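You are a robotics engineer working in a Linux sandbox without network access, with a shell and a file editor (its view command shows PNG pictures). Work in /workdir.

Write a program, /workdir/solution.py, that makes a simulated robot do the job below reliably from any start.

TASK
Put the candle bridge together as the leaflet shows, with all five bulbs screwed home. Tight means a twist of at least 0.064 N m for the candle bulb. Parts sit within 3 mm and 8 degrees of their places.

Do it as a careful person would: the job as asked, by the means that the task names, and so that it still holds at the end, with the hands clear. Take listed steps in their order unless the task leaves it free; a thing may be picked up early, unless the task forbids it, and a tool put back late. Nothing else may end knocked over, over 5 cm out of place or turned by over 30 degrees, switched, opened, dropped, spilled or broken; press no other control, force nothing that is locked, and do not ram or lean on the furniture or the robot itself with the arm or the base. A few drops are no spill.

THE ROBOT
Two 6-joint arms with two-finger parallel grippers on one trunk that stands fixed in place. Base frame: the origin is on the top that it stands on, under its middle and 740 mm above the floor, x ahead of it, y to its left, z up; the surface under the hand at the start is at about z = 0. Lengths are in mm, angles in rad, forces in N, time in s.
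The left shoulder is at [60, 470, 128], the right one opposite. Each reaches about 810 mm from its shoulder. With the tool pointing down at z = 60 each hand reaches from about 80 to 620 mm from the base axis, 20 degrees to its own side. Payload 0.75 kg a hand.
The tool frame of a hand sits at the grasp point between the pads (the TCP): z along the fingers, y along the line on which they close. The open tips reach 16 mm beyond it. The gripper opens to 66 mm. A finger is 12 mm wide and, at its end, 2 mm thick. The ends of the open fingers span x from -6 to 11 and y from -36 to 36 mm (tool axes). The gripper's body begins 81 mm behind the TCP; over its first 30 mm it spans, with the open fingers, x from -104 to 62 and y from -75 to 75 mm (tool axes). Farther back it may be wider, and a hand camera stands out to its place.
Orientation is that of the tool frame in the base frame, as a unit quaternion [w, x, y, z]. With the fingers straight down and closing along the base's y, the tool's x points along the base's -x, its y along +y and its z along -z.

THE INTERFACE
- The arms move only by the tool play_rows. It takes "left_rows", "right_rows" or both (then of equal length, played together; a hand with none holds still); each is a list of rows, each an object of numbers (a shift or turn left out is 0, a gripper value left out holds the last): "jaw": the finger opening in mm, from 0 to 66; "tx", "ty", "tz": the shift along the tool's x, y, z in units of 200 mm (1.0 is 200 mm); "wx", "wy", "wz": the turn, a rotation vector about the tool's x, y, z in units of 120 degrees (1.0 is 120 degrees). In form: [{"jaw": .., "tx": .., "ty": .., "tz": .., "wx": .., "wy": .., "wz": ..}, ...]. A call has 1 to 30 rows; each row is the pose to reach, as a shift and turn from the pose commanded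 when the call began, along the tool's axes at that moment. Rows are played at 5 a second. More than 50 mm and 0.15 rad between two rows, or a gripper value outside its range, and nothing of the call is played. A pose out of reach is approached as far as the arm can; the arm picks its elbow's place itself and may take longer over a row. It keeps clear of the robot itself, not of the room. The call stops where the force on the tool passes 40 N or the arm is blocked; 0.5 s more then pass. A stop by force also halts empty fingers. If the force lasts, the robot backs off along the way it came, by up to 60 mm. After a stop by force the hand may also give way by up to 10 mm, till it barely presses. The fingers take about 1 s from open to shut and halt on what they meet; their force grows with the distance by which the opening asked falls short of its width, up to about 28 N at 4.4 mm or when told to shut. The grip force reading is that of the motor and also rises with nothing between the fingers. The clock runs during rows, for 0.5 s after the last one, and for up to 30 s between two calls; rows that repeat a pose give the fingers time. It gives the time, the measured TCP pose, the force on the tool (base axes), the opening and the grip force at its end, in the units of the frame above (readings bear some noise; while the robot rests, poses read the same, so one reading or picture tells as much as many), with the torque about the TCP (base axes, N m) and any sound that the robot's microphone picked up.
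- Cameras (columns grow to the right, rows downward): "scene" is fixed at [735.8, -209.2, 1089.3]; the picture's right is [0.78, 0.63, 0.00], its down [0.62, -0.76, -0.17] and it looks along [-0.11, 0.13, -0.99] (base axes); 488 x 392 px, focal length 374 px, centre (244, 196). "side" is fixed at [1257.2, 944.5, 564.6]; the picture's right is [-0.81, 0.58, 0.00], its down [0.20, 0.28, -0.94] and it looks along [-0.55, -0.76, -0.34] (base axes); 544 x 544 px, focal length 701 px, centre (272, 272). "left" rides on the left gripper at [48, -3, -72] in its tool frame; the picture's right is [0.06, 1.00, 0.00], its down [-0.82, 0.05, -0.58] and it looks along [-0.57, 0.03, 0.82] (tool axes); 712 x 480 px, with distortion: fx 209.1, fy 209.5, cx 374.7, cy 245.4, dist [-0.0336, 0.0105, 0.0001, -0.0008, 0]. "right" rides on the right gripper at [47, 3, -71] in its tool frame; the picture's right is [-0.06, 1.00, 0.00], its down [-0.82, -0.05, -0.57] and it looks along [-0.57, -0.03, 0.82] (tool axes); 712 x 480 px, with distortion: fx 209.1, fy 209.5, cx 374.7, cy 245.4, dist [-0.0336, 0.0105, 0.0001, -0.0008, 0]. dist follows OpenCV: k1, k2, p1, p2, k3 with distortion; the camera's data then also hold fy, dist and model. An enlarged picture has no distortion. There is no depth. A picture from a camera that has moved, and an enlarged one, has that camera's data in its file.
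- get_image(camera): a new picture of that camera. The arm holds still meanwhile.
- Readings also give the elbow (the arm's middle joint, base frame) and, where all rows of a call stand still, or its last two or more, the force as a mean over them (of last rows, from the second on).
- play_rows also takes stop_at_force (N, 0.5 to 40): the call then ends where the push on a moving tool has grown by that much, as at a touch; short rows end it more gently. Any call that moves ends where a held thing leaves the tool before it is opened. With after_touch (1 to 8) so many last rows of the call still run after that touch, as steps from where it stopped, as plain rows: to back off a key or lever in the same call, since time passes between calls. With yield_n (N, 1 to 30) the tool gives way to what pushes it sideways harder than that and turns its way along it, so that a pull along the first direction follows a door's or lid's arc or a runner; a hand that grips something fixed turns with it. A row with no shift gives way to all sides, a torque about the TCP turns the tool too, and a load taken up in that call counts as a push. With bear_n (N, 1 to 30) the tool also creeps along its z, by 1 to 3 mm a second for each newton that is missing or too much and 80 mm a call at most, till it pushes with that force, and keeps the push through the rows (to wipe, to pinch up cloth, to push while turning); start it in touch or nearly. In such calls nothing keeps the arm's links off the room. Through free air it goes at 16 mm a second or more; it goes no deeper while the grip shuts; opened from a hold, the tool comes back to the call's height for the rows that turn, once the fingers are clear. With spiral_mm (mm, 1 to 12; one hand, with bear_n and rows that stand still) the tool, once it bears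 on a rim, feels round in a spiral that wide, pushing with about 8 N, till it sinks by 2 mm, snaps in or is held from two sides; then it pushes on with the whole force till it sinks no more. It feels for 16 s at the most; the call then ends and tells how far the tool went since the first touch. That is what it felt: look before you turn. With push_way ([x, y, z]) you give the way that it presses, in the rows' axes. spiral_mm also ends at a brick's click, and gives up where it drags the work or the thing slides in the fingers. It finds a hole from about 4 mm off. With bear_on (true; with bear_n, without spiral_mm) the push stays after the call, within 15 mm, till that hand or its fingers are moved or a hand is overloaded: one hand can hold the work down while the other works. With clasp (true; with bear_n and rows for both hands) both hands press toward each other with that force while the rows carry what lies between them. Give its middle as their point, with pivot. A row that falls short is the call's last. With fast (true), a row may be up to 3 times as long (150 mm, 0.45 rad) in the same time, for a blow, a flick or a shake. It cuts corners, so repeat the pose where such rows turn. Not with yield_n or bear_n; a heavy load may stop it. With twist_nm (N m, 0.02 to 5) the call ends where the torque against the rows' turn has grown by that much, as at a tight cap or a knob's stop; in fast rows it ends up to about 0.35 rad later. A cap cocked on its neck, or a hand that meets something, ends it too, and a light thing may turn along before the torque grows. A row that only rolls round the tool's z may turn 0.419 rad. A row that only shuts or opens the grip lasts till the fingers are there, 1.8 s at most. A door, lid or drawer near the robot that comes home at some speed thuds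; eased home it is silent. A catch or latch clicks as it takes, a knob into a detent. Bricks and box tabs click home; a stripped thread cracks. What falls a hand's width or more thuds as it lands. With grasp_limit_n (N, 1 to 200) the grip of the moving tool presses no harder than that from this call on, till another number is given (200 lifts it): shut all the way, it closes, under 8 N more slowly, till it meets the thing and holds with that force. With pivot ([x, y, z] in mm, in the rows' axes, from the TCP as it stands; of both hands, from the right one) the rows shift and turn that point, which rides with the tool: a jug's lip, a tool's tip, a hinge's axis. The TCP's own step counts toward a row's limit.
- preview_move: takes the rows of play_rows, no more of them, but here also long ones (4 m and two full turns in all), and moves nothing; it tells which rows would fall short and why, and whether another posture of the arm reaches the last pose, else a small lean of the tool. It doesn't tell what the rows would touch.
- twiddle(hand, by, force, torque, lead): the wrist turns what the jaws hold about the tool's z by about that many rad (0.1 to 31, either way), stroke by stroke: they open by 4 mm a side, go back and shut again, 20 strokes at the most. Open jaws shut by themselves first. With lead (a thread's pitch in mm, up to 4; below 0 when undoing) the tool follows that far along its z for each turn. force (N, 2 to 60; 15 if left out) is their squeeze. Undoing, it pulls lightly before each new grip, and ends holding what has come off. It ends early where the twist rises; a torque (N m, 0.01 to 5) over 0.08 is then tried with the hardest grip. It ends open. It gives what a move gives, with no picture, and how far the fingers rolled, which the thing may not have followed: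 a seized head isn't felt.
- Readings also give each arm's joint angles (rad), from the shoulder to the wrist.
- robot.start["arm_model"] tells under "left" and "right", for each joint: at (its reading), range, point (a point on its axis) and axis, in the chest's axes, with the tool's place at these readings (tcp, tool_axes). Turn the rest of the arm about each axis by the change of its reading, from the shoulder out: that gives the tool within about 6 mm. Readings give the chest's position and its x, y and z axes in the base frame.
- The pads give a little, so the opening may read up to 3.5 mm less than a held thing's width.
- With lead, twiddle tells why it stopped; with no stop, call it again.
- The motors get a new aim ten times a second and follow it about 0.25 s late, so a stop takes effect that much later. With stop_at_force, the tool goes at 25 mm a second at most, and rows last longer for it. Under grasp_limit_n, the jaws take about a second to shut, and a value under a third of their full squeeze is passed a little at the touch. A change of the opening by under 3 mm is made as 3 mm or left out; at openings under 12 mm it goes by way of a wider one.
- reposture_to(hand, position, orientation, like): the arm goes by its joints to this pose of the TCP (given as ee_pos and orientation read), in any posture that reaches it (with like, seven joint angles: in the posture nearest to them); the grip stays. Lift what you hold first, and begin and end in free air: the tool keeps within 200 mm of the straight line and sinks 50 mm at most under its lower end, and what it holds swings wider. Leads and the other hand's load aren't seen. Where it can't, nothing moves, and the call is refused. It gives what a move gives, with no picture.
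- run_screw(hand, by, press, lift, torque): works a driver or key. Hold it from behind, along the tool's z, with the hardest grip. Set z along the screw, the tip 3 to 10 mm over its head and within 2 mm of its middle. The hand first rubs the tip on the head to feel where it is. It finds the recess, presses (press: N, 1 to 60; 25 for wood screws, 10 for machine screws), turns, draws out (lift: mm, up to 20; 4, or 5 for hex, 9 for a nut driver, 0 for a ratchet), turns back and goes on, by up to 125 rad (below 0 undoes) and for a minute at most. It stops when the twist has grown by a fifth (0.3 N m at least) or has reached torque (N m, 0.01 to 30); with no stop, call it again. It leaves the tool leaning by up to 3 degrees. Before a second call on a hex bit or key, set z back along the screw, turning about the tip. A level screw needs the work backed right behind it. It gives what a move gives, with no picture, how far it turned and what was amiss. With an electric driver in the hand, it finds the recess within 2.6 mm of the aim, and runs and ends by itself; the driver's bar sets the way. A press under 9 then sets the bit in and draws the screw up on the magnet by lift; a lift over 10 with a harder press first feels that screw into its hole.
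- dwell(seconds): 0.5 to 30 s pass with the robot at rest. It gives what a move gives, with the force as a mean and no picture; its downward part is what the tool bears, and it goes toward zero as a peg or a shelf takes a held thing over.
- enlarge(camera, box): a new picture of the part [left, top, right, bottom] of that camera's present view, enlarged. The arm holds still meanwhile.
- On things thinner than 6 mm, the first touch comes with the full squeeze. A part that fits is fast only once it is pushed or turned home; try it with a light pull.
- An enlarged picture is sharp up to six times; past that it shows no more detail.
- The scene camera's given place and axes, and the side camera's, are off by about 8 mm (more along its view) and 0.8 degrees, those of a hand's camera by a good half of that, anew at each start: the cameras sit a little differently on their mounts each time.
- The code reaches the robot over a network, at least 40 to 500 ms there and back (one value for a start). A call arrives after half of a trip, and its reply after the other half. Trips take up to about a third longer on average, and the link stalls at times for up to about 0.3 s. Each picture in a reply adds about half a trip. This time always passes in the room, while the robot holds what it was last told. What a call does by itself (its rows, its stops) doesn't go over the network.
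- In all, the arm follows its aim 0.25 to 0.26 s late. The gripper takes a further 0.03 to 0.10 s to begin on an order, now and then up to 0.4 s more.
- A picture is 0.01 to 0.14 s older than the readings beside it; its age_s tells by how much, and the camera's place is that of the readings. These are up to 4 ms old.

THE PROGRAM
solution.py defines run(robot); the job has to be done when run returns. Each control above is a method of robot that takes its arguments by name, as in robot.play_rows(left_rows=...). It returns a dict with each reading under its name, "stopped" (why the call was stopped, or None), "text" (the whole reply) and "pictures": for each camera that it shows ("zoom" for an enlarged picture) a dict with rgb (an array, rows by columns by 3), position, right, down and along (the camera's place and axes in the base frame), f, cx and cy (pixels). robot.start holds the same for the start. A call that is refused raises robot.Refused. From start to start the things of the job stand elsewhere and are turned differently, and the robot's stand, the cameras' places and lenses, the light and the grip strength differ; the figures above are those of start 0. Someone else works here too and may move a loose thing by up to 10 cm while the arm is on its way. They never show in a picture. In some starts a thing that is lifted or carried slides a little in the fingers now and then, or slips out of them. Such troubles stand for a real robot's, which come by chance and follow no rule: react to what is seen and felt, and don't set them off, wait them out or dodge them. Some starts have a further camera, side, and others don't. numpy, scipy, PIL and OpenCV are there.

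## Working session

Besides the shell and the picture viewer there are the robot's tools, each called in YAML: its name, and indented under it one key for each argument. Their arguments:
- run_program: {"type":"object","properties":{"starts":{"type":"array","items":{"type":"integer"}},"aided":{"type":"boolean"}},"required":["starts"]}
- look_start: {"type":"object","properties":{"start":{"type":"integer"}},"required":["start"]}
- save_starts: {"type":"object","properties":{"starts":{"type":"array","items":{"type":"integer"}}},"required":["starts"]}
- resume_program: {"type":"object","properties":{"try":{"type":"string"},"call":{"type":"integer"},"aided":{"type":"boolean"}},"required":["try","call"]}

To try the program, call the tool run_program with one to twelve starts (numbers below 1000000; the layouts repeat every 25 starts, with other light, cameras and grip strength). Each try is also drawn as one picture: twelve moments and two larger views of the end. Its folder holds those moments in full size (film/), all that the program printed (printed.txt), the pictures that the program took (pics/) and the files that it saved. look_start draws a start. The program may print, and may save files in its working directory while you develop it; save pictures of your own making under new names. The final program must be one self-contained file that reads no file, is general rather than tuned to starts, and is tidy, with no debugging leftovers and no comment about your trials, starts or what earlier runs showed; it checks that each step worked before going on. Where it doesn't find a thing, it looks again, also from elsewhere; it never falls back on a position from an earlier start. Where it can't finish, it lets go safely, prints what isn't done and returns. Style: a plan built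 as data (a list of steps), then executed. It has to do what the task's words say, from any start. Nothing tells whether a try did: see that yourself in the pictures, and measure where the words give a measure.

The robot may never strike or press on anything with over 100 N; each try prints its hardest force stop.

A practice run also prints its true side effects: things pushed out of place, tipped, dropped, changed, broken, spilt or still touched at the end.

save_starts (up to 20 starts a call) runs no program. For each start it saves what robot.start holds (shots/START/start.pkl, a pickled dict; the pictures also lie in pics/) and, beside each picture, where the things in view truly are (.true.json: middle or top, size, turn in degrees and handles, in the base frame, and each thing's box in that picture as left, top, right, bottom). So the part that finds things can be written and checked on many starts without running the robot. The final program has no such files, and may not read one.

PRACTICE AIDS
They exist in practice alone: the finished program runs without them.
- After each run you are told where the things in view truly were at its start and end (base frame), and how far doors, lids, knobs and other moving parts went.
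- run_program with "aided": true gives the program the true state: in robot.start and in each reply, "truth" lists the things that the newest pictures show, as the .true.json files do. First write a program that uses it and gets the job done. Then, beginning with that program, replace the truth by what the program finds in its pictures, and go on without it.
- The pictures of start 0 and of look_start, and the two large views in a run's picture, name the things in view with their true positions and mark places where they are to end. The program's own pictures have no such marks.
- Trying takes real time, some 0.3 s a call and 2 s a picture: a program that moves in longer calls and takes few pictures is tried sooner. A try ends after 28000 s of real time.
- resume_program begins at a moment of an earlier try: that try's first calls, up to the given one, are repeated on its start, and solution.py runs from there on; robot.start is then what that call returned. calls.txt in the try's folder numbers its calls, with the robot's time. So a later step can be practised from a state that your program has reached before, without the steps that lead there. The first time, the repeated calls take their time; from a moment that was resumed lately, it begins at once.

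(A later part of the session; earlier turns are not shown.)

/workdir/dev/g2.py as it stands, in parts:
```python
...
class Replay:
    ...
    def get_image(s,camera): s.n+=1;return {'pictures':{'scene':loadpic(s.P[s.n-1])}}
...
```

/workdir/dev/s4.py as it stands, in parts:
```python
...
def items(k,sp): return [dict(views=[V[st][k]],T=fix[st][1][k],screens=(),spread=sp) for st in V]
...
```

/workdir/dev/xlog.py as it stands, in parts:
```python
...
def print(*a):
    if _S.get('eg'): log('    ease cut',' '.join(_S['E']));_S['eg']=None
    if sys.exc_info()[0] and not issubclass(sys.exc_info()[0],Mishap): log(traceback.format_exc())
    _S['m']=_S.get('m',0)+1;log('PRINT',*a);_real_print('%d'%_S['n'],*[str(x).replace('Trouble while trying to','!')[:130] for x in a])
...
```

```bash
cd /workdir/dev; W=200 ./L 036_start316 1262 1303 | cut -c1-220; tail -30 ../runs/036_start316/printed.txt | cut -c1-300
```

```text
1262 2004 grip 0 16.6 Tq [0.05, -0.01, -0.01] F [1.2, -2.0, 0.0]
1263 2008 REPLY stopped in row 10 (left hand): the torque grew by the amount asked; the commanded pose is now the measured one []
1263 2008 before opening Tq [-0.09, -0.16, -0.18] F [-4.2, 4.1, 0.1]
1264 2009 grip 32 31.6 Tq [-0.08, 0.03, -0.06] F [-1.1, 2.1, -1.0]
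1264 2009 turned 1.07 of 3.00 True off [-0.7 1.3 -1.2]
1265 2012 settle [-0.1 0.1 -1.3] calls 0
1266 2012 bridge n628 f0.80 l0.68 [ 0.2 -0.3 -0.3] [-0.1 0. -0. ]
1266 2012 bulb_depth bulb n90 f0.78 l0.71 [-0.4 -1. -0.5] 0.4
1266 2012 depth 9.29 [443.3 91.7 132.6]
1270 2016 settle [ 0.3 -0.6 2.5] calls 4
1271 2017 grip 0 16.6 Tq [0.02, 0.1, 0.04] F [-1.3, -1.1, 4.8]
1272 2019 REPLY stopped in row 5 (left hand): the torque grew by the amount asked; the commanded pose is now the measured one []
1272 2019 before opening Tq [-0.07, 0.0, -0.18] F [-5.0, 7.0, -5.5]
1273 2020 grip 32 32.4 Tq [-0.02, 0.01, -0.05] F [-2.9, 4.0, -2.1]
1273 2020 turned 0.31 of 3.00 True off [-0.5 1.6 2.4]
1276 2024 settle [-1.9 0.9 1.4] calls 2
1277 2024 bridge n623 f0.81 l0.70 [ 0.1 -0.3 -0.2] [-0.1 0.1 -0. ]
1277 2024 bulb_depth bulb n85 f0.79 l0.66 [-0.5 -0.8 -0.1] 0.2
1277 2024 depth 9.23 [443.2 91.9 132.7]
1279 2026 bridge n533 f0.79 l0.44 [-2.4 3.8 0.2] [0. 0.2 0.4]
1279 2026 check_seats tree n0 f0.00 l0.00 [0. 0. 0.] 0.0
1279 2026 check_seats tree n34 f0.66 l0.59 [-0.2 -0. -0.1] 1.1
1279 2026 check_seats tree n0 f0.00 l0.00 [0. 0. 0.] 0.0
1279 2026 check_seats tree n22 f0.70 l0.64 [-0.3 -0. -0.5] 0.9
1279 2026 check_seats cup n55 f0.64 l0.46 [0.2 0.3 1.2] 1.9
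1279 2026 check_seats cup n57 f0.79 l0.66 [-0.1 -0.9 1. ] 2.3
1279 2026 check_seats cup n33 f0.73 l0.53 [ 0.8 -0.4 0.8] 1.2
1279 2026 check_seats cup n0 f0.00 l0.00 [0. 0. 0.] 0.0
1279 2026 check_seats cup n0 f0.00 l0.00 [0. 0. 0.] 0.0
1279 2026 check_seats sleeve n50 f0.79 l0.64 [ 0.2 -0.2 0.7] 0.4
1279 2026 check_seats sleeve n56 f0.77 l0.57 [ 0.2 -0.3 1.6] 1.0
1279 2026 check_seats sleeve n36 f0.73 l0.57 [ 0.7 -0.5 0.8] 0.1
1279 2026 check_seats sleeve n0 f0.00 l0.00 [0. 0. 0.] 0.0
1279 2026 check_seats sleeve n0 f0.00 l0.00 [0. 0. 0.] 0.0
1279 2026 check_seats bulb n0 f0.00 l0.00 [0. 0. 0.] 0.0
1279 2026 check_seats bulb n0 f0.00 l0.00 [0. 0. 0.] 0.0
1279 2026 check_seats bulb n0 f0.00 l0.00 [0. 0. 0.] 0.0
1279 2026 check_seats bulb n50 f0.80 l0.66 [-0.8 -0.3 0.2] 0.6
1279 2026 seats True []
1281 2032 update [('bulb', [471, 256, 9], 87, 0.74)]
1281 2032 pinpoint bulb n50 f0.65 l0.49 [ 0.3 -0.4 -0.4] 0.3 [472.1 255.6 9.3] tilt87
1281 2032 PRINT Trouble while trying to put a bulb in place 5: no bulb can be taken
1283 2037 update [('bulb', [471, 255, 9], 87, 0.73)]
1283 2037 pinpoint bulb n50 f0.64 l0.50 [ 0.2 0.3 -0.7] 1.0 [472.1 255.8 9.1] tilt88
1283 2037 PRINT Trouble while trying to put a bulb in place 5: no bulb can be taken
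1286 2049 update [('bulb', [472, 255, 9], 88, 0.72)]
1286 2049 pinpoint bulb n59 f0.75 l0.55 [-0.7 -0. -1.9] 0.7 [471.5 255.7 7.5] tilt87
1286 2049 PRINT Trouble while trying to put a bulb in place 5: no bulb can be taken
1288 2054 update [('bulb', [472, 255, 9], 87, 0.54)]
1288 2054 pinpoint bulb n51 f0.70 l0.46 [-0.4 -0.2 -0.2] 1.4 [471.8 255.7 9.5] tilt86
1288 2054 PRINT Trouble while trying to put a bulb in place 5: no bulb can be taken
1290 2060 update [('bulb', [471, 255, 9], 90, 0.79)]
1290 2060 pinpoint bulb n52 f0.80 l0.66 [-1. 0.1 1.7] 1.9 [471. 256.1 10.9] tilt88
1290 2060 PRINT Trouble while trying to put a bulb in place 5: no bulb can be taken
1292 2067 update [('bulb', [471, 254, 10], 88, 0.57)]
1292 2067 pinpoint bulb n50 f0.67 l0.52 [-0.3 0.3 -0.1] 1.5 [471.5 254.7 10.8] tilt87
1292 2067 PRINT Trouble while trying to put a bulb in place 5: no bulb can be taken
1294 2071 update [('bulb', [472, 256, 9], 90, 0.67)]
1294 2071 pinpoint bulb n51 f0.60 l0.47 [-0.4 -0.6 -0.7] 1.8 [472.1 256.1 8.5] tilt89
1294 2071 PRINT Trouble while trying to put a bulb in place 5: no bulb can be taken
1297 2084 update [('bulb', [472, 255, 9], 89, 0.71)]
1297 2084 pinpoint bulb n62 f0.75 l0.57 [-1.1 -0.3 -2.3] 2.6 [471.2 255.6 6.9] tilt86
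1297 2084 PRINT Trouble while trying to put a bulb in place 5: no bulb can be taken
1299 2090 update [('bulb', [472, 255, 9], 90, 0.75)]
1299 2090 pinpoint bulb n50 f0.74 l0.63 [-0.7 -0.4 -1.3] 6.7 [471.6 255.2 7.9] tilt83
1299 2090 PRINT Trouble while trying to put a bulb in place 5: no bulb can be taken
1301 2096 update [('bulb', [471, 255, 9], 90, 0.83)]
1301 2096 pinpoint bulb n49 f0.80 l0.74 [ 0.1 -0.1 0.4] 0.6 [471.3 255.8 9.6] tilt89
1301 2096 PRINT Trouble while trying to put a bulb in place 5: no bulb can be taken
1303 2103 update [('bulb', [472, 255, 9], 90, 0.61)]
1303 2103 pinpoint bulb n51 f0.68 l0.53 [-0.5 -0.2 0.2] 1.7 [472.2 255.5 9.4] tilt88
1303 2103 PRINT Trouble while trying to put a bulb in place 5: no bulb can be taken
1303 2103 Traceback (most recent call last):
1303 2103 PRINT <run_path>.Abort
1303 2103 Traceback (most recent call last):
1303 2103 PRINT END cpu135 seated [4, 5, 5, 4] checked 18 tight 4
1281 ! put a bulb in place 5: no bulb can be taken
1283 ! put a bulb in place 5: no bulb can be taken
1286 ! put a bulb in place 5: no bulb can be taken
1288 ! put a bulb in place 5: no bulb can be taken
1290 ! put a bulb in place 5: no bulb can be taken
1292 ! put a bulb in place 5: no bulb can be taken
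1294 ! put a bulb in place 5: no bulb can be taken
1297 ! put a bulb in place 5: no bulb can be taken
1299 ! put a bulb in place 5: no bulb can be taken
1301 ! put a bulb in place 5: no bulb can be taken
1303 ! put a bulb in place 5: no bulb can be taken
1303 <run_path>.Abort
1303 END cpu135 seated [4, 5, 5, 4] checked 18 tight 4
```

View /workdir/runs/036_start316/film.png

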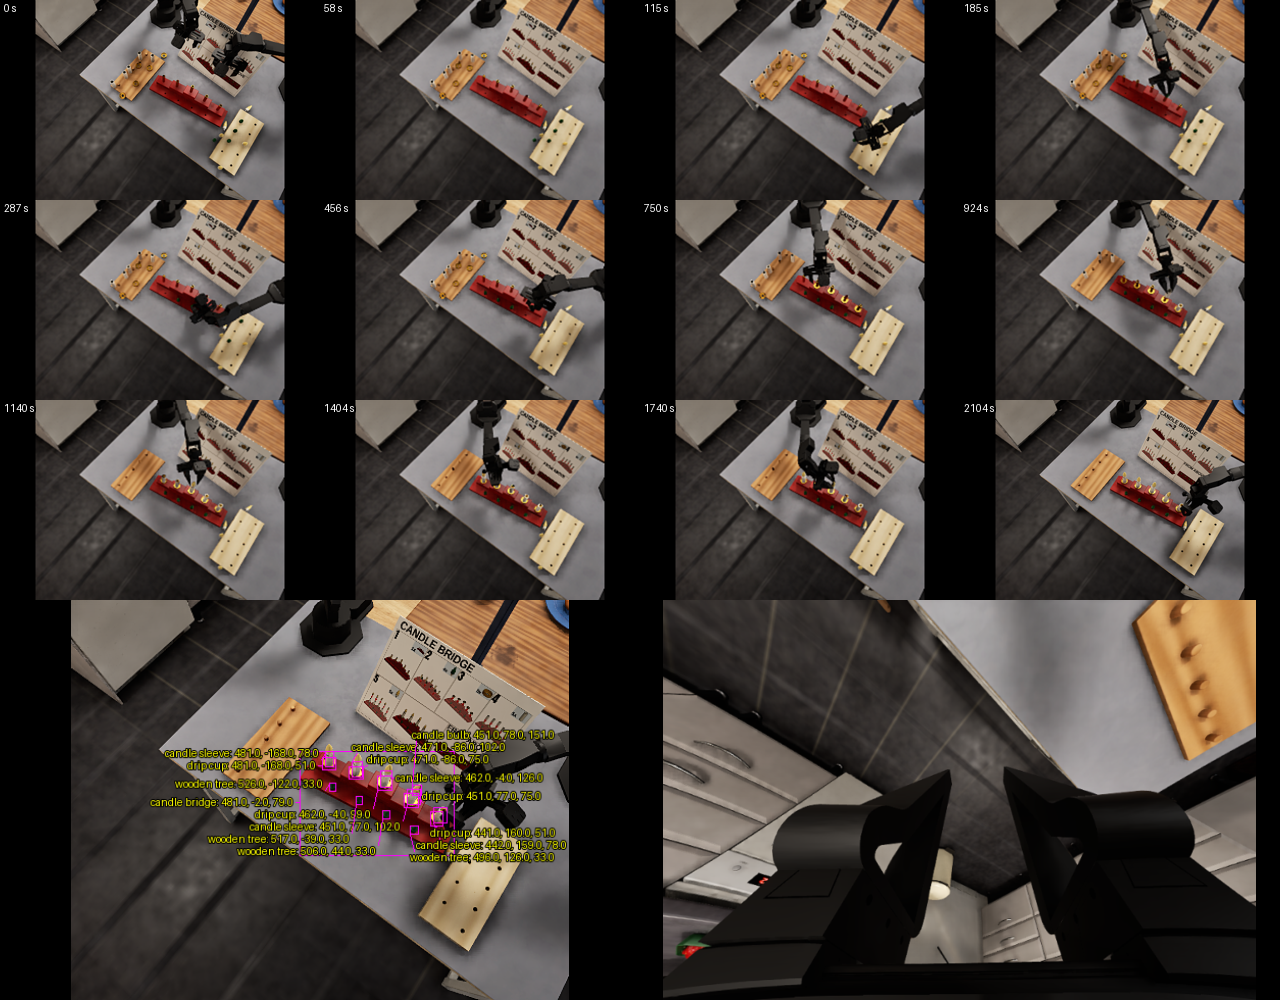

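```bash
cd /workdir/dev; cat show.py; python3 show.py 036_start316 1281 1286 1290 1301; grep -n "SURVEY" ../runs/036_start316/log.txt | cut -c1-300; grep -n "TAKE.*bulb" ../runs/036_start316/log.txt | cut -c1-200
```

```text
"""show.py run n1 n2 ... [cols] : overlays of logged fits"""
from lib import *
run=sys.argv[1];ns=[int(x) for x in sys.argv[2:] if x.isdigit()];opts=[x for x in sys.argv[2:] if not x.isdigit()]
V=pickle.load(open('../runs/%s/views.pkl'%run,'rb'));ims=[]
scale=float(next((o[2:] for o in opts if o.startswith('s=')),1));cols=int(next((o[2:] for o in opts if o.startswith('c=')),2))
P=picmap(run)
for n in ns:
    p=loadpic(P[n])
    recs=[v for v in V if v['n']==n];groups=[];view=view_of(p,recs[0]['T'] if recs else None);screens=[]
    for v in recs:
        if v['tag']=='bridge': groups=[g for g in groups if g[1]!=(0,255,255)]+[(placed(BRIDGE,v['pose']),(0,255,255))];screens=fingers(v['tool'],v['opening'])
        elif v['tag']=='update': groups+=[([(SHAPES[k],T)],(0,0,255)) for k,T in v['parts']]
        else: groups.append(([(SHAPES[v['kind']],v['pose'])],(255,0,255)))
    ims.append(draw(view,[] if 'raw' in opts else groups,scale,screens,'%d %s'%(n,' '.join(sorted({v['tag'] for v in recs}))),7))
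sheet(ims,cols)
2:  15   10 SURVEY {'bridge': ([473.0, 13.0], 6.5), 'rack': ([506.0, -316.0], 0.1), 'stand': ([503.0, 345.0], 0.3), 'leaflet': ([277.0, 5.0], -4.4), 'edge': ([721.0, 0.0], 0.0)} [4, 5, 5, 5]
501: 763 1075 TAKE left bulb [503.1 379.5  37.7] tilt0 h23/35 jaw32 > bridge[-20   0] 5.8 cpu78
535: 794 1119 TAKE right bulb [452.6  10.4 181. ] tilt1 h17/35 jaw32 > bridge[ -20 -165] 2.2 cpu81
642: 890 1303 TAKE left bulb [311.8 308.4   9.2] tilt90 h23/55 jaw32 > bridge[-20 -82] 4.0 cpu88
802:1003 1529 TAKE left bulb [533.9 263.8  28. ] tilt0 h23/35 jaw32 > bridge[-20   0] 2.8 cpu96
978:1155 1810 TAKE left bulb [673.1 342.5  28. ] tilt0 h23/35 jaw32 > bridge[-20  82] 3.0 cpu103
```

View /workdir/m.png

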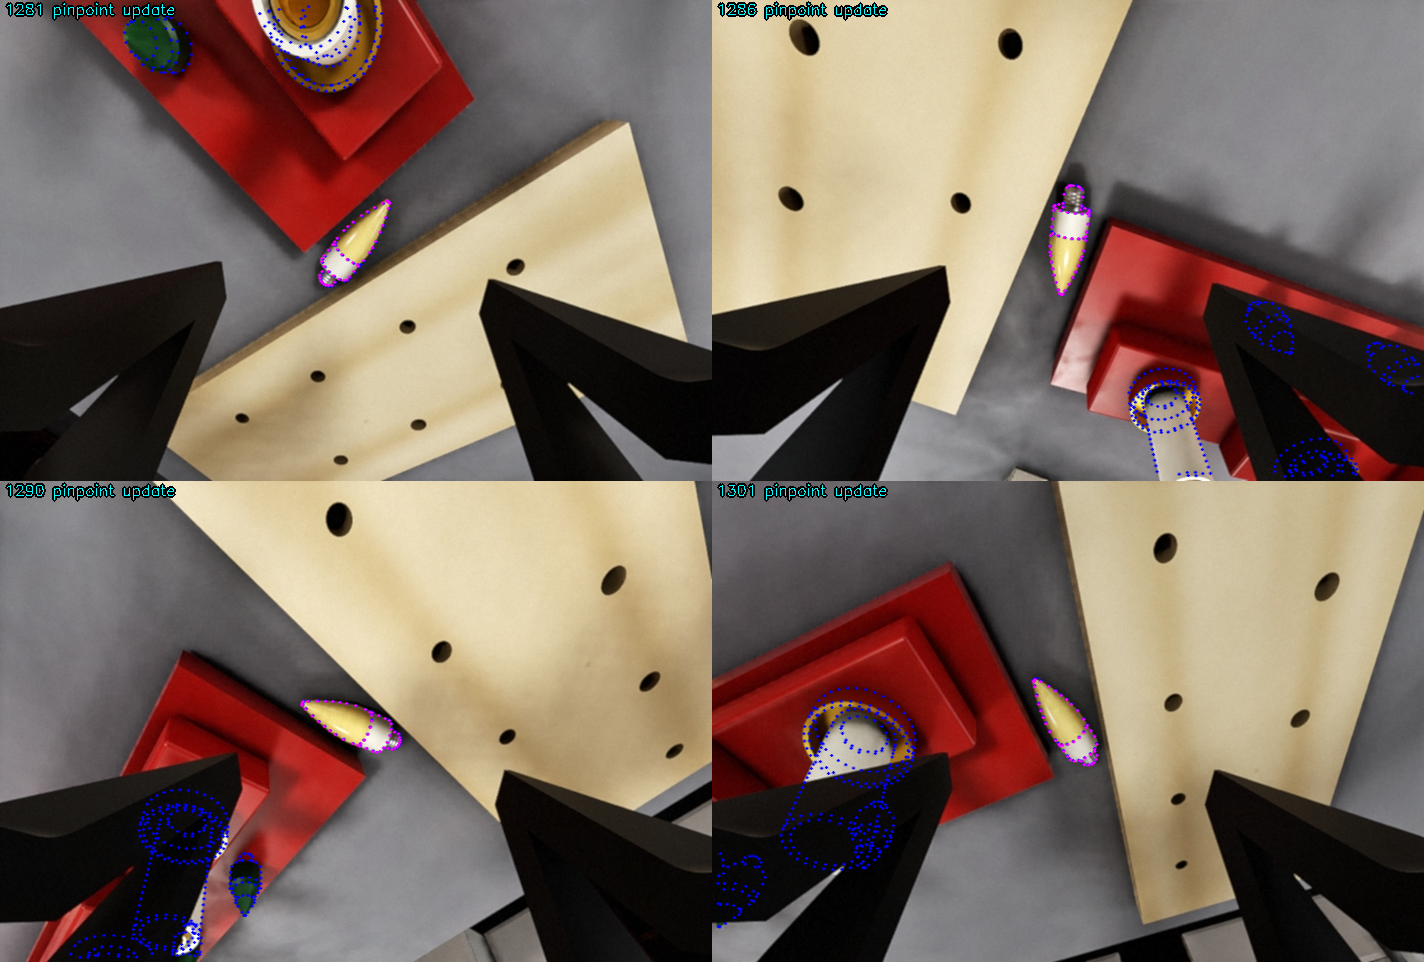

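```bash
cd /workdir/dev; W=260 ./L 036_start321 975 1030 | grep -v check_seats; grep -v "^ *$" ../runs/036_start321/printed.txt | cut -c1-200
```

```text
 977 1444 update [('bulb', [533, 390, 37], 0, 0.63), ('bulb', [470, 393, 37], 0, 0.57)]
 977 1444 pinpoint bulb n53 f0.71 l0.24 [ 0.4 -2. 1.5] 1.5 [534.2 388.2 39.2] tilt1
 979 1446 pinpoint bulb n127 f0.77 l0.55 [-0.3 0.2 -0.6] 0.6 [534. 388.4 38.7] tilt0
 986 1454 ease 16.1/0.4/2/2 12.6/0.4/3/1 8.0/0.6/2/2 1.8/0.5/1/2 0.5/0.6/2/1 -0.0/0.4/0/2 miss [-0. 0.4 -0. ] F [-2.7, 1.3, 0.2]
 987 1456 grip 0 16.7 Tq [-0.01, 0.06, 0.06] F [-0.5, 0.4, 1.8]
 989 1457 check_grip bulb True n100/0.67 n102/0.68 n101/0.68 n101/0.66 n100/0.68 n93/0.59 n112/0.34 n61/0.45 [ 0.5 0.4 -0.8] 0.4
 989 1457 INSERT bulb bridge[-20 0] h23/45 jaw32 q [-0.9 0.4 1.4 -0. 0.6 -0. ]
 991 1464 check_grip bulb True n59/0.82 n59/0.82 [-0.5 0.5 0.2] 0.5
 991 1464 bridge n347 f0.76 l0.59 [-0. -0.2 -0.7] [-0.2 0.3 0.1]
 993 1467 check_grip bulb True n67/0.78 n67/0.78 [-0. 0. 0.1] 0.2
 993 1467 bridge n421 f0.75 l0.61 [-0.6 -0.5 -0.5] [-0.1 0. -0.1]
1003 1478 REPLY stopped in row 2 (left hand): the force on the tool passed its limit at 40 N (the readings are from after the []
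1003 1478 ease cut 11.7/1.1/0/4 10.8/0.7/2/0 9.4/1.0/1/2 8.6/1.5/2/0 5.9/0.8/2/0 4.4/0.3/5/1 3.9/0.7/7/0 3.0/1.3/7/1
1003 1478 PRINT Trouble while trying to put a bulb in place 3: the left arm was stopped: stopped in row 2 (left hand): the force on the tool passed its limit at 40 N (the readings are from after the stop); the commanded pose is now the measured one
1004 1478 grip 0 16.5 Tq [-0.08, -0.1, 0.0] F [0.8, -0.7, -1.8]
1004 1478 INSERT bulb bridge[-20 0] h23/44 jaw32 q [-0.9 0.4 1.4 -0.1 0.6 -0. ]
1006 1481 check_grip bulb True n60/0.50 n63/0.78 [-0.9 1.1 -1.4] 1.7
1006 1481 bridge n339 f0.75 l0.63 [-2.7 2. -1.4] [-0.2 0.3 -0.1]
1008 1483 check_grip bulb True n70/0.50 n73/0.76 [-0.1 0.2 0.2] 0.9
1008 1483 bridge n428 f0.74 l0.41 [-0.6 0.4 -1.2] [-0.2 -0.3 -0.2]
1016 1492 ease 9.4/0.7/1/2 7.6/0.5/1/2 6.0/0.7/2/3 5.8/1.0/2/2 5.8/0.9/4/0 5.8/1.1/5/2 5.7/0.8/0/1 miss [-0.8 0. 5.7] F [-0.7, 1.2, 0.9]
1017 1492 check_grip bulb True n70/0.49 n72/0.76 [ 0.2 -0.3 -0.2] 0.4
1021 1496 check_grip bulb True n67/0.53 n73/0.73 [-0.3 0.3 0.2] 0.4
1021 1496 bridge n442 f0.75 l0.62 [ 0.2 1.4 -0.4] [-0. 0. -0.1]
1003 ! put a bulb in place 3: the left arm was stopped: stopped in row 2 (left hand): the force on the tool passed its limit at 40 N (t
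1330 END cpu121 seated [4, 5, 5, 5] checked 19 tight 5
```

```bash
cd /workdir/dev; W=260 ./L 036_start321 1021 1075 | grep -v check_seats; python3 show.py 036_start321 993 1006 1017 1021
```

```text
1021 1496 check_grip bulb True n67/0.53 n73/0.73 [-0.3 0.3 0.2] 0.4
1021 1496 bridge n442 f0.75 l0.62 [ 0.2 1.4 -0.4] [-0. 0. -0.1]
1035 1510 ease 11.1/0.6/2/1 9.6/0.1/2/1 7.0/0.6/3/2 6.9/0.1/1/0 4.3/0.2/1/1 1.0/1.0/4/3 0.9/0.9/3/4 0.9/0.9/3/7 0.9/0.8/5/7 1.3/1.7/7/5 1.3/1.9/9/4 1.3/2.0/8/5 1.2/1.6/2/4 miss [1.6 0.2 1.2] F [-3.4, 2.4, 2.0]
1036 1510 check_grip bulb True n71/0.72 n71/0.73 [-0.4 0.6 0.1] 1.4
1036 1510 let go, foot off rest [0.8 2.5 0.6] F [-3.4, 2.4, 2.0]
1036 1510 before opening Tq [-0.06, -0.15, 0.06] F [-3.4, 2.4, 2.0]
1037 1511 grip 32 32.6 Tq [0.06, 0.08, -0.04] F [0.8, -1.0, 1.4]
1039 1513 bridge n409 f0.77 l0.46 [ 0. 0.6 -0.4] [-0. 0. -0.1]
1039 1513 seats True []
1039 1513 SCREW bridge[-20 0]
1039 1513 stroke right h19/45 from -239 arc 136
1043 1528 bridge n423 f0.80 l0.44 [1.1 2.1 1.9] [-0. 0.1 0.2]
1043 1528 bulb_depth bulb n82 f0.84 l0.78 [-0.1 -0.5 1.4] 0.1
1043 1528 depth 3.73 [430.9 13. 157.7]
1045 1531 settle [-0.5 0.3 -2.9] calls 2
1046 1531 bridge n564 f0.82 l0.57 [-0.6 0.3 0.8] [0.1 0.1 0. ]
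1046 1531 bulb_depth bulb n102 f0.73 l0.66 [-0.1 -0.4 -0. ] 0.7
1046 1531 depth 4.17 [430.3 13.6 157.2]
1050 1535 settle [-0. -0.1 -2.5] calls 4
1051 1536 grip 0 16.5 Tq [0.05, 0.01, 0.06] F [-4.9, -3.1, 0.0]
1052 1543 before opening Tq [0.01, -0.14, 0.13] F [-3.8, -11.3, 0.1]
1053 1544 grip 32 32.3 Tq [0.07, -0.03, 0.04] F [-4.0, -10.5, -2.7]
1053 1544 turned 2.37 of 2.37 False off [-2. 1.1 3.5]
1056 1552 settle [-0.7 -0.2 -0.9] calls 2
1057 1552 bridge n569 f0.82 l0.65 [-0.1 -0. 1.2] [0.1 0.1 0.1]
1057 1552 bulb_depth bulb n105 f0.70 l0.62 [ 0. -0.3 -0.2] 0.2
1057 1552 depth 4.96 [430.7 13.3 157.4]
1058 1554 settle [ 0.4 0.3 -0.7] calls 1
1059 1555 grip 0 16.5 Tq [-0.02, -0.06, 0.01] F [-7.1, -6.3, 0.1]
1060 1562 before opening Tq [0.02, -0.21, 0.1] F [-3.4, -9.6, -1.6]
1061 1563 grip 32 31.5 Tq [-0.09, 0.02, -0.02] F [-0.6, 0.2, 1.1]
1061 1563 turned 2.37 of 2.37 False off [-1.4 0.8 1.2]
1062 1570 settle [-0.3 -0.6 1.1] calls 0
1063 1570 bridge n571 f0.83 l0.65 [-0.6 0.2 0.9] [0. 0. 0.]
1063 1570 bulb_depth bulb n107 f0.71 l0.59 [-0. -0.4 -0.3] 0.3
1063 1570 depth 5.67 [430.3 13.1 157.2]
1066 1573 settle [ 0.1 -0.1 -0. ] calls 3
1067 1574 grip 0 16.3 Tq [0.05, 0.03, -0.02] F [-4.3, -5.1, -0.8]
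1068 1583 before opening Tq [0.06, -0.12, 0.09] F [-4.0, -10.1, -2.8]
1069 1584 grip 32 32.3 Tq [-0.06, 0.03, 0.0] F [-0.5, -0.8, 1.4]
1069 1584 turned 2.37 of 2.37 False off [-1. 1.3 0. ]
1070 1590 settle [-0.2 -0. -0.1] calls 0
1071 1590 bridge n571 f0.83 l0.59 [-0.7 0.6 0.5] [ 0. -0. 0.]
1071 1590 bulb_depth bulb n101 f0.72 l0.65 [ 0.1 -0.6 -0.3] 0.3
1071 1590 depth 6.23 [430.5 13. 157. ]
1072 1591 settle [0.2 0.3 0.1] calls 1
1073 1593 grip 0 16.5 Tq [-0.05, 0.09, -0.01] F [-5.4, -3.5, 0.0]
1074 1599 before opening Tq [-0.03, -0.09, 0.1] F [-3.9, -8.6, -0.5]
1075 1600 grip 32 31.5 Tq [0.0, 0.01, 0.07] F [-1.8, -3.9, -0.3]
1075 1600 turned 2.37 of 2.37 False off [-1.5 1.2 0.2]
```

View /workdir/m.png

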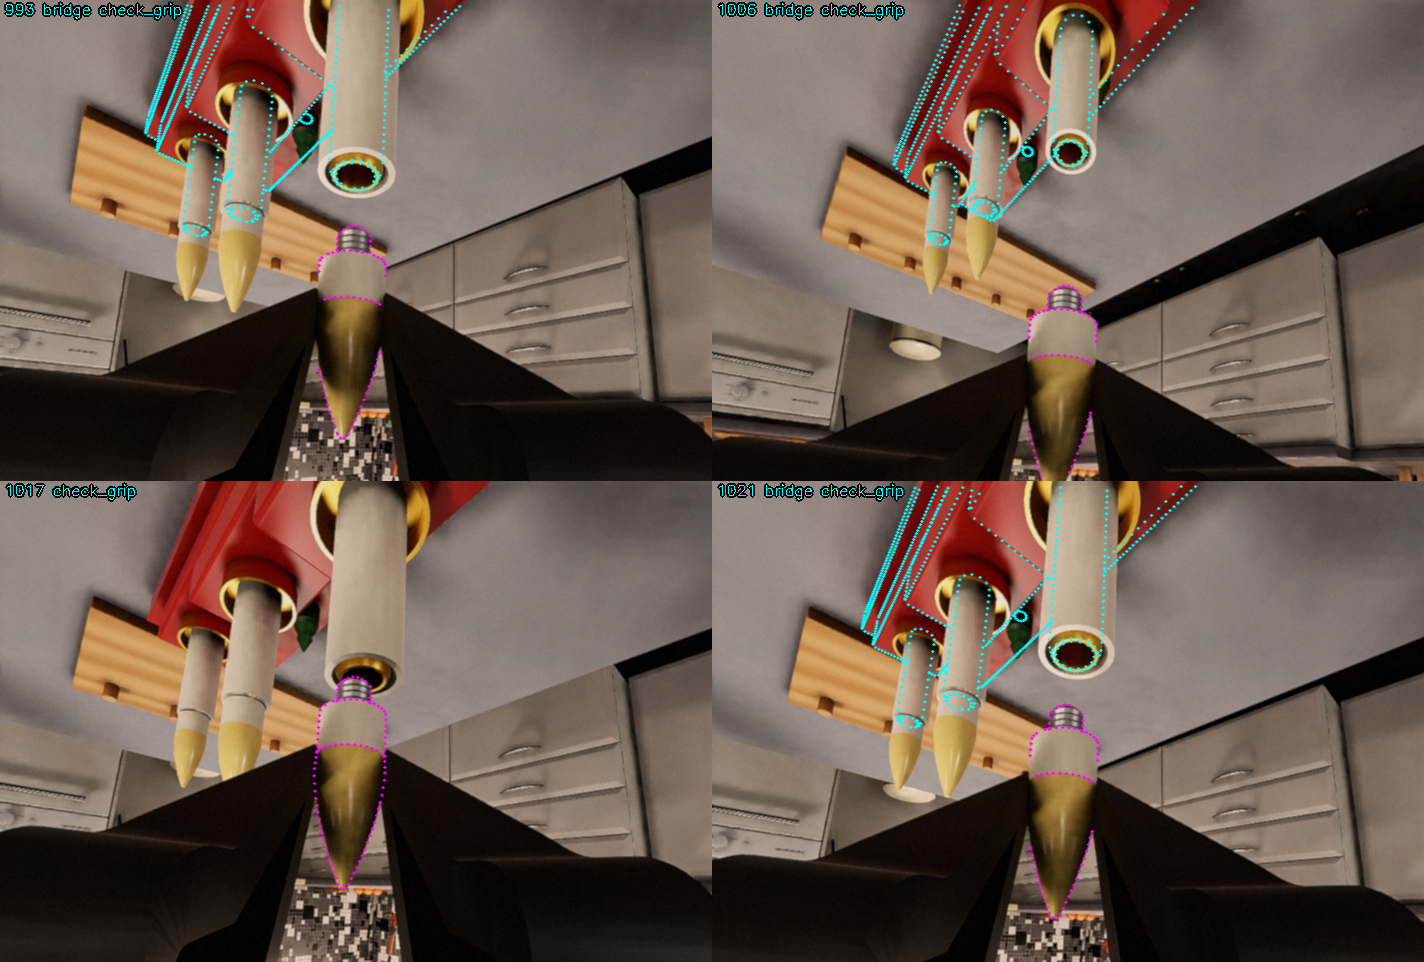

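```bash
cd /workdir/dev; W=240 ./L 036_start320 790 975 | grep -v "check_seats [csb]\|check_seats tree n0\|settle\|before opening\|grip 32\|grip 0\|bulb_depth"
```

```text
 791 1153 bridge n999 f0.80 l0.63 [-0.5 0.4 0.1] [-0.1 -0. -0. ]
 791 1153 check_seats tree n45 f0.75 l0.65 [-0.3 0.4 0.2] 0.4
 791 1153 seats True []
 791 1153 TAKE right sleeve [ 703.4 -468.6 11. ] tilt90 h48/55 jaw35 > bridge[ -20 -165] 2.6 cpu78
 793 1159 update [('sleeve', [703, -467, 10], 90, 0.31)]
 793 1159 pinpoint sleeve n86 f0.84 l0.71 [-0.2 -0.1 -0.7] 1.0 [ 703.2 -467.9 10.3] tilt90
 795 1161 pinpoint sleeve n136 f0.88 l0.83 [ 0.2 -0.3 -0.4] 0.2 [ 703.1 -468. 11. ] tilt90
 801 1169 ease 16.1/1.0/2/1 11.0/1.0/1/1 5.5/1.3/2/1 0.3/0.9/2/2 0.0/0.8/1/1 miss [-0.8 0.2 0. ] F [-1.2, -0.7, 1.1]
 804 1173 check_grip sleeve True n132/0.85 n147/0.83 [-0.9 -0.5 0.5] 1.6
 804 1173 INSERT sleeve bridge[ -20 -165] h49/53 jaw35 q [ 0.4 0.6 1.2 0.9 1.7 -2. ]
 806 1178 check_grip sleeve True n105/0.73 n94/0.74 [-0.2 0.3 -0.2] 0.2
 806 1178 bridge n553 f0.77 l0.65 [-0.3 0.6 -0. ] [-0. 0. -0.1]
 808 1181 check_grip sleeve True n105/0.74 n97/0.75 [-0. 0. 0.] 0.3
 808 1181 bridge n575 f0.79 l0.60 [-0.2 0.3 0.4] [ 0. 0.1 -0.1]
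 819 1195 ease 14.7/1.1/1/1 11.5/1.2/0/2 6.0/0.1/1/4 5.1/0.5/0/3 4.1/0.4/2/2 2.5/1.1/3/2 2.4/1.1/3/1 0.9/1.5/3/2 -0.9/1.6/3/2 -1.1/1.6/0/1 miss [ 0.4 -1.6 -1.1] F [0.2, -1.0, 0.8]
 820 1195 check_grip sleeve True n100/0.71 n97/0.72 [ 0.1 -0.3 0.1] 0.7
 827 1203 ease 46.5/2.1/1/1 36.9/2.1/1/1 27.6/2.2/3/3 17.3/2.4/3/4 8.4/2.5/5/6 0.3/2.7/5/5 0.2/2.7/1/7 miss [ 0.8 -2.6 0.2] F [-4.8, -6.2, 1.6]
 827 1203 let go, foot off rest [-0.7 -1.6 4.6] F [-4.8, -6.2, 1.6]
 828 1205 grip 36 35.8 Tq [-0.1, 0.02, -0.04] F [0.4, 0.7, 0.3]
 830 1207 bridge n581 f0.78 l0.49 [-0.3 -0. 0.7] [ 0. 0.1 -0.1]
 830 1207 check_seats tree n46 f0.79 l0.72 [ 0.2 -0.4 0.9] 0.6
 830 1207 check_seats tree n38 f0.76 l0.75 [-0.7 -0.1 0.6] 0.6
 830 1207 check_seats tree n34 f0.72 l0.72 [-0.8 0.1 0.6] 0.4
 830 1207 seats True []
 830 1207 TAKE left bulb [607.3 428.4 9.2] tilt90 h17/55 jaw32 > bridge[ -20 -165] 3.5 cpu82
 833 1219 update [('bulb', [608, 426, 9], 90, 0.82)]
 833 1219 pinpoint bulb n61 f0.83 l0.72 [-0.1 0.5 1. ] 1.7 [608.4 427.5 10.2] tilt88
 835 1222 pinpoint bulb n124 f0.81 l0.62 [ 0. -0.4 0.1] 0.8 [608.4 427.1 10.3] tilt89
 842 1230 ease 16.5/0.7/2/1 12.1/0.5/2/2 7.9/0.5/1/1 2.1/0.7/1/2 -1.3/1.0/1/0 -2.5/0.7/0/6 miss [-0.6 0.3 -2.5] F [6.5, 0.5, 0.5]
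 845 1234 check_grip bulb True n100/0.76 n103/0.76 [-1. -0.3 -1.1] 0.4
 845 1234 INSERT bulb bridge[ -20 -165] h18/55 jaw32 q [-1. 0.9 0.7 -0.1 0.5 0.2]
 847 1241 check_grip bulb True n53/0.73 n53/0.73 [ 0.3 -0.9 -0.2] 0.7
 847 1241 bridge n157 f0.76 l0.71 [-1.8 0.5 -0.4] [ 0.2 0.1 -0.1]
 849 1245 check_grip bulb True n71/0.76 n71/0.75 [-0.2 0.8 0.3] 1.3
 849 1245 bridge n122 f0.81 l0.64 [-1.5 0.3 -0.6] [ 0.2 0.2 -0.1]
 868 1268 ease 19.5/1.1/2/4 16.1/1.0/0/10 12.3/0.8/0/10 11.9/2.0/0/2 6.7/0.5/0/3 6.7/0.8/1/0 7.0/0.8/2/3 2.9/0.8/2/5 0.7/0.3/2/5 0.7/0.3/2/3 0.6/0.3/2/3 0.6/0.3/3/1 0.6/0.3/5/0 0.6/0.4/4/3 0.6/0.3/7/2 0.7/0.5/7/2 0.7/0.6/5/1 0.7/0.5/-1/2 mi
 869 1268 check_grip bulb True n62/0.75 n62/0.76 [-0.1 0.4 -0.1] 1.0
 869 1268 let go, foot off rest [-1.8 0.1 -0.6] F [-0.4, 2.8, -1.1]
 872 1272 bridge n51 f0.76 l0.51 [-2.2 0.6 -0.2] [-0.1 -0.1 -0.2]
 872 1272 seats True []
 872 1272 SCREW bridge[ -20 -165]
 872 1272 stroke right h18/0 from -156 arc 328
 877 1292 bridge n393 f0.79 l0.55 [-0.8 0.7 -0. ] [-0.1 -0.1 -0.1]
 877 1292 depth 3.78 [ 444.7 -190.1 108.8]
 880 1296 bridge n307 f0.77 l0.36 [-0.4 0.4 0.6] [-0.2 0.1 -0. ]
 880 1296 depth 4.41 [ 445. -190.1 109.1]
 885 1316 turned 5.72 of 5.72 False off [0.8 0.8 4.1]
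 890 1330 bridge n302 f0.79 l0.46 [-0.5 0.8 -0. ] [-0.4 -0.1 0. ]
 890 1330 depth 5.60 [ 445.2 -190.2 108.8]
 896 1349 turned 5.72 of 5.72 False off [-1.1 0.3 0.6]
 899 1360 bridge n301 f0.80 l0.48 [0.1 0.6 0.2] [-0.2 -0. 0. ]
 899 1360 depth 7.75 [ 445.7 -190. 108.9]
 905 1377 turned 5.72 of 5.72 False off [-0.5 -0.1 0.7]
 908 1389 bridge n298 f0.80 l0.44 [0.1 0. 0.4] [ 0. -0.1 0.1]
 908 1389 depth 9.09 [ 445.8 -190.3 109. ]
 914 1400 REPLY stopped in row 15 (right hand): the torque grew by the amount asked; the commanded pose is now the measured on []
 915 1402 turned 1.54 of 5.04 True off [-0.7 -3.2 0.5]
 918 1406 bridge n300 f0.81 l0.50 [-0.8 0.5 0.5] [-0. 0. -0.1]
 918 1406 depth 9.78 [ 444.7 -189.9 109. ]
 924 1414 REPLY stopped in row 5 (right hand): the torque grew by the amount asked; the commanded pose is now the measured one []
 925 1416 turned 0.34 of 2.90 True off [ 1.1 -1.3 0.5]
 928 1418 bridge n300 f0.81 l0.58 [-0.9 0.6 0.2] [-0.1 0. -0.1]
 928 1418 depth 9.93 [ 444.5 -189.8 108.9]
 930 1421 bridge n358 f0.80 l0.59 [-0.7 0.4 0.1] [ 0. -0. -0.1]
 930 1421 check_seats tree n45 f0.18 l0.13 [-0.7 -0.4 0. ] 0.9
 930 1421 seats True [('sleeve', -165, 1)]
 930 1421 INSPECT sleeve
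 932 1427 bridge n334 f0.81 l0.68 [-0.9 0.6 0.3] [-0.1 0.2 -0. ]
 932 1427 check_seats tree n22 f0.70 l0.64 [ 0.2 -0.1 -0. ] 0.5
 932 1427 seats True []
 932 1427 TAKE left bulb [323.9 242. 28. ] tilt0 h17/45 jaw32 > bridge[-20 -82] 2.5 cpu88
 936 1442 update [('bulb', [324, 241, 28], 0, 0.58)]
 936 1442 pinpoint bulb n65 f0.77 l0.63 [1.3 0.7 1.1] 0.3 [325.8 242.3 29.1] tilt0
 938 1444 pinpoint bulb n151 f0.78 l0.71 [-1.2 0.1 -1. ] 0.0 [324.6 242.5 28.1] tilt0
 945 1453 ease 16.4/1.0/2/1 12.0/0.7/1/1 6.6/1.2/2/0 1.6/1.0/1/0 -0.2/0.3/1/1 -0.3/0.4/0/0 miss [ 0.3 0.2 -0.3] F [0.2, 0.6, -0.2]
 948 1457 check_grip bulb True n91/0.74 n93/0.75 [ 0.7 -0.8 -0.1] 1.2
 948 1457 INSERT bulb bridge[-20 -82] h17/43 jaw32 q [-1. 0.7 1. -0. 0.7 0. ]
 950 1464 check_grip bulb True n54/0.73 n52/0.73 [ 0.1 -0.2 -0.2] 0.8
 950 1464 bridge n328 f0.77 l0.68 [-1.5 0.3 -0.1] [0.2 0.2 0.1]
 952 1467 check_grip bulb True n70/0.77 n70/0.77 [-0.3 0.4 0.2] 0.2
 952 1467 bridge n416 f0.78 l0.63 [-0.3 -0.2 0.1] [ 0. 0. -0.1]
 962 1479 ease 7.5/1.5/1/1 7.5/1.5/1/1 6.9/1.0/3/4 2.1/1.7/-1/7 1.9/0.9/2/4 0.6/1.2/4/2 0.6/1.2/6/4 0.5/1.0/2/9 0.3/1.1/-1/7 miss [0.1 1.1 0.3] F [-4.4, 6.3, -1.8]
 963 1479 check_grip bulb True n61/0.71 n62/0.74 [ 0.3 -0.1 0. ] 0.6
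 963 1479 let go, foot off rest [-0. 0.5 -0.5] F [-4.4, 6.3, -1.8]
 966 1482 bridge n322 f0.78 l0.49 [-0.6 0.1 -0.1] [-0.1 -0.1 -0.1]
 966 1482 check_seats tree n20 f0.20 l0.17 [ 1. -0.3 1.6] 0.3
 966 1482 seats True []
 966 1482 SCREW bridge[-20 -82]
 966 1482 stroke right h18/0 from -148 arc 332
 971 1502 bridge n569 f0.80 l0.64 [ 1. -0.6 0.1] [ 0.1 -0. -0.2]
 971 1502 depth 3.91 [ 443.4 -108. 132.9]
 974 1505 bridge n540 f0.79 l0.56 [0.2 0.4 0.6] [-0.2 0.1 0. ]
 974 1505 depth 4.45 [ 443.6 -107.4 133.1]
```

```bash
cd /workdir; ls runs/036_start320; sed -n 846,876p runs/036_start320/calls.txt; cp solution.py /tmp/solution_log_v7.py; cat > solution.py <<'EOF'
def run(robot):
    r = robot.get_image(camera='scene')
    for t in r.get('truth', []):
        if 'tree' in str(t.get('name', '')) or 'bridge' in str(t.get('name', '')):
            print({k: v for k, v in t.items() if k not in ('box',)})
    print(robot.start['text'][:1500])
EOF
```

```text
calls.txt
film
film.png
log.txt
pics
printed.txt
solution.py
views.pkl
846 1241.3 s play_rows
847 1241.5 s enlarge
848 1245.9 s play_rows
849 1246.1 s enlarge
850 1248.0 s play_rows
851 1249.1 s play_rows
852 1250.3 s play_rows
853 1251.4 s play_rows
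854 1252.5 s play_rows
855 1253.7 s play_rows
856 1254.9 s play_rows
857 1256.0 s play_rows
858 1257.2 s play_rows
859 1258.4 s play_rows
860 1259.5 s play_rows
861 1260.7 s play_rows
862 1261.8 s play_rows
863 1263.0 s play_rows
864 1264.1 s play_rows
865 1265.3 s play_rows
866 1266.5 s play_rows
867 1267.6 s play_rows
868 1268.6 s play_rows
869 1268.8 s enlarge
870 1270.1 s play_rows
871 1272.2 s play_rows
872 1272.4 s enlarge
873 1279.7 s play_rows
874 1282.8 s play_rows
875 1289.7 s play_rows
876 1292.9 s play_rows
```

resume_program:
  try: "036_start320"
  call: 868
  aided: true

```text
start 320: the program ran to its end; ended at 1269 s after 1 calls; force stops 0; side effects: bulb is still touched; picture: runs/037_start320/film.png
truly, at the start (base frame, mm): candle bridge middle [460.0, 0.0, 79.0], turned 90.0 degrees; drip cup middle [657.0, -336.0, 18.0], turned 2.0 degrees; candle sleeve middle [695.0, -446.0, 10.0], turned -127.0 degrees; drip cup middle [579.0, -300.0, 18.0], turned 90.0 degrees; candle sleeve middle [579.0, -375.0, 42.0], turned 90.0 degrees; drip cup middle [494.0, -250.0, 15.0], turned -179.0 degrees; candle sleeve middle [405.0, -301.0, 42.0], turned -121.0 degrees; drip cup middle [499.0, -311.0, 18.0], turned 29.0 degrees; candle sleeve middle [487.0, -372.0, 42.0], turned -162.0 degrees; drip cup middle [319.0, -308.0, 6.0], turned -157.0 degrees; candle sleeve middle [387.0, -375.0, 42.0], turned 90.0 degrees; wooden tree middle [499.0, 234.0, 16.0], turned 118.0 degrees; wooden tree middle [547.0, 290.0, 32.0], turned 90.0 degrees; wooden tree middle [542.0, 217.0, 24.0], turned -20.0 degrees; wooden tree middle [419.0, 290.0, 32.0], turned 90.0 degrees; candle bulb middle [610.0, 450.0, 9.0], turned 178.0 degrees
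truly, at the end (base frame, mm): candle bridge middle [460.0, 0.0, 79.0], turned 90.0 degrees; drip cup middle [440.0, 0.0, 99.0], turned 79.0 degrees; candle sleeve middle [439.0, -165.0, 78.0], turned 146.0 degrees; drip cup middle [439.0, 165.0, 51.0], turned 123.0 degrees; candle sleeve middle [440.0, 82.0, 102.0], turned -145.0 degrees; drip cup middle [439.0, 82.0, 75.0], turned 135.0 degrees; candle sleeve middle [439.0, 0.0, 126.0], turned -58.0 degrees; drip cup middle [439.0, -165.0, 51.0], turned 40.0 degrees; candle sleeve middle [439.0, 165.0, 78.0], turned 144.0 degrees; drip cup middle [439.0, -83.0, 75.0], turned -140.0 degrees; candle sleeve middle [440.0, -82.0, 102.0], turned 116.0 degrees; wooden tree middle [497.0, 118.0, 38.0], turned 79.0 degrees; wooden tree middle [490.0, -42.0, 33.0], turned 165.0 degrees; wooden tree middle [491.0, 42.0, 33.0], turned -34.0 degrees; wooden tree middle [498.0, -156.0, 30.0], turned 0.0 degrees; candle bulb middle [440.0, -165.0, 133.0], turned 99.0 degrees
{'name': 'candle bridge', 'centre': [460.0, 0.0, 79.0], 'size': [440.0, 100.0, 157.0], 'yaw': 90.0, 'tilt': 0, 'foot_top_z': [0.0, 157.0]}
{'name': 'wooden tree', 'centre': [497.0, 118.0, 38.0], 'size': [18.0, 18.0, 47.0], 'yaw': 79.0, 'tilt': 27, 'foot_top_z': [11.0, 65.0]}
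{'name': 'wooden tree', 'centre': [490.0, -42.0, 33.0], 'size': [18.0, 18.0, 47.0], 'yaw': 165.0, 'tilt': 0, 'foot_top_z': [9.0, 56.0]}
{'name': 'wooden tree', 'centre': [491.0, 42.0, 33.0], 'size': [18.0, 18.0, 47.0], 'yaw': -34.0, 'tilt': 0, 'foot_top_z': [9.0, 56.0]}
{'name': 'wooden tree', 'centre': [498.0, -156.0, 30.0], 'size': [18.0, 18.0, 47.0], 'yaw': 0.0, 'tilt': 90, 'foot_top_z': [19.0, 42.0]}
t: 1268.6
left_ee_pos: [432.9, -163.7, 136.8]
left_orientation: [0.41, 0.484, 0.737, -0.234]
left_force: [-0.7, 2.2, -1.0]
left_torque: [-0.16, -0.13, 0.0]
left_opening: 16.6
left_gripper_force: 15.2
left_joint angles: [1.021, 0.888, 0.0, 0.761, 0.134, 0.517, -0.225]
left_elbow: [201.0, 239.2, 271.0]
right_ee_pos: [242.5, -632.8, 290.1]
right_orientation: [0.004, 0.379, 0.925, 0.006]
right_force: [0.8, -0.2, 0.5]
right_torque: [0.0, -0.03, 0.01]
right_opening: 35.8
right_gripper_force: 0.0
right_joint angles: [-0.74, -0.36, 0.0, 1.73, 0.014, 1.77, 0.042]
right_elbow: [23.0, -436.0, 430.1]
left joints allow a turn about the tool's z of: [2.793, -3.316]
chest position: [-0.1, -0.1, 128.0]
chest axes: [[1.0, 0.0, 0.0], [0.0, 1.0, 0.0], [0.0, 0.0, 1.0]]
```

resume_program:
  try: "036_start320"
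  call: 856
  aided: true

```text
start 320: the program ran to its end; ended at 1255 s after 1 calls; force stops 0; side effects: bulb is still touched; picture: runs/038_start320/film.png
truly, at the start (base frame, mm): candle bridge middle [460.0, 0.0, 79.0], turned 90.0 degrees; drip cup middle [657.0, -336.0, 18.0], turned 2.0 degrees; candle sleeve middle [695.0, -446.0, 10.0], turned -127.0 degrees; drip cup middle [579.0, -300.0, 18.0], turned 90.0 degrees; candle sleeve middle [579.0, -375.0, 42.0], turned 90.0 degrees; drip cup middle [494.0, -250.0, 15.0], turned -179.0 degrees; candle sleeve middle [405.0, -301.0, 42.0], turned -121.0 degrees; drip cup middle [499.0, -311.0, 18.0], turned 29.0 degrees; candle sleeve middle [487.0, -372.0, 42.0], turned -162.0 degrees; drip cup middle [319.0, -308.0, 6.0], turned -157.0 degrees; candle sleeve middle [387.0, -375.0, 42.0], turned 90.0 degrees; wooden tree middle [499.0, 234.0, 16.0], turned 118.0 degrees; wooden tree middle [547.0, 290.0, 32.0], turned 90.0 degrees; wooden tree middle [542.0, 217.0, 24.0], turned -20.0 degrees; wooden tree middle [419.0, 290.0, 32.0], turned 90.0 degrees; candle bulb middle [610.0, 450.0, 9.0], turned 178.0 degrees
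truly, at the end (base frame, mm): candle bridge middle [460.0, 0.0, 79.0], turned 90.0 degrees; drip cup middle [440.0, 0.0, 99.0], turned 79.0 degrees; candle sleeve middle [440.0, -165.0, 78.0], turned 145.0 degrees; drip cup middle [439.0, 165.0, 51.0], turned 123.0 degrees; candle sleeve middle [441.0, 83.0, 102.0], turned -145.0 degrees; drip cup middle [440.0, 83.0, 75.0], turned 135.0 degrees; candle sleeve middle [440.0, 0.0, 126.0], turned -59.0 degrees; drip cup middle [439.0, -165.0, 51.0], turned 40.0 degrees; candle sleeve middle [440.0, 165.0, 78.0], turned 144.0 degrees; drip cup middle [440.0, -83.0, 75.0], turned -139.0 degrees; candle sleeve middle [440.0, -82.0, 102.0], turned 116.0 degrees; wooden tree middle [491.0, 125.0, 33.0], turned 87.0 degrees; wooden tree middle [491.0, -42.0, 33.0], turned 124.0 degrees; wooden tree middle [491.0, 42.0, 33.0], turned -33.0 degrees; wooden tree middle [491.0, -124.0, 33.0], turned 135.0 degrees; candle bulb middle [439.0, -166.0, 139.0], turned 101.0 degrees
{'name': 'candle bridge', 'centre': [460.0, 0.0, 79.0], 'size': [440.0, 100.0, 157.0], 'yaw': 90.0, 'tilt': 0, 'foot_top_z': [0.0, 157.0]}
{'name': 'wooden tree', 'centre': [491.0, 125.0, 33.0], 'size': [18.0, 18.0, 47.0], 'yaw': 87.0, 'tilt': 0, 'foot_top_z': [9.0, 56.0]}
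{'name': 'wooden tree', 'centre': [491.0, -42.0, 33.0], 'size': [18.0, 18.0, 47.0], 'yaw': 124.0, 'tilt': 0, 'foot_top_z': [9.0, 56.0]}
{'name': 'wooden tree', 'centre': [491.0, 42.0, 33.0], 'size': [18.0, 18.0, 47.0], 'yaw': -33.0, 'tilt': 0, 'foot_top_z': [9.0, 56.0]}
{'name': 'wooden tree', 'centre': [491.0, -124.0, 33.0], 'size': [18.0, 18.0, 47.0], 'yaw': 135.0, 'tilt': 0, 'foot_top_z': [9.0, 56.0]}
t: 1254.9
left_ee_pos: [432.0, -164.3, 142.9]
left_orientation: [0.406, 0.484, 0.74, -0.234]
left_force: [0.6, -0.6, 1.1]
left_torque: [0.1, 0.05, 0.03]
left_opening: 16.6
left_gripper_force: 15.2
left_joint angles: [1.023, 0.892, 0.0, 0.73, 0.122, 0.553, -0.208]
left_elbow: [201.0, 239.2, 270.0]
right_ee_pos: [242.7, -632.8, 289.9]
right_orientation: [0.003, 0.379, 0.925, 0.006]
right_force: [1.1, -0.3, 0.6]
right_torque: [0.0, -0.03, 0.02]
right_opening: 35.8
right_gripper_force: 0.0
right_joint angles: [-0.738, -0.36, 0.0, 1.73, 0.014, 1.77, 0.042]
right_elbow: [23.0, -437.0, 430.1]
left joints allow a turn about the tool's z of: [2.793, -3.142]
chest position: [-0.1, -0.1, 128.0]
chest axes: [[1.0, 0.0, 0.0], [0.0, 1.0, 0.0], [0.0, 0.0, 1.0]]
```

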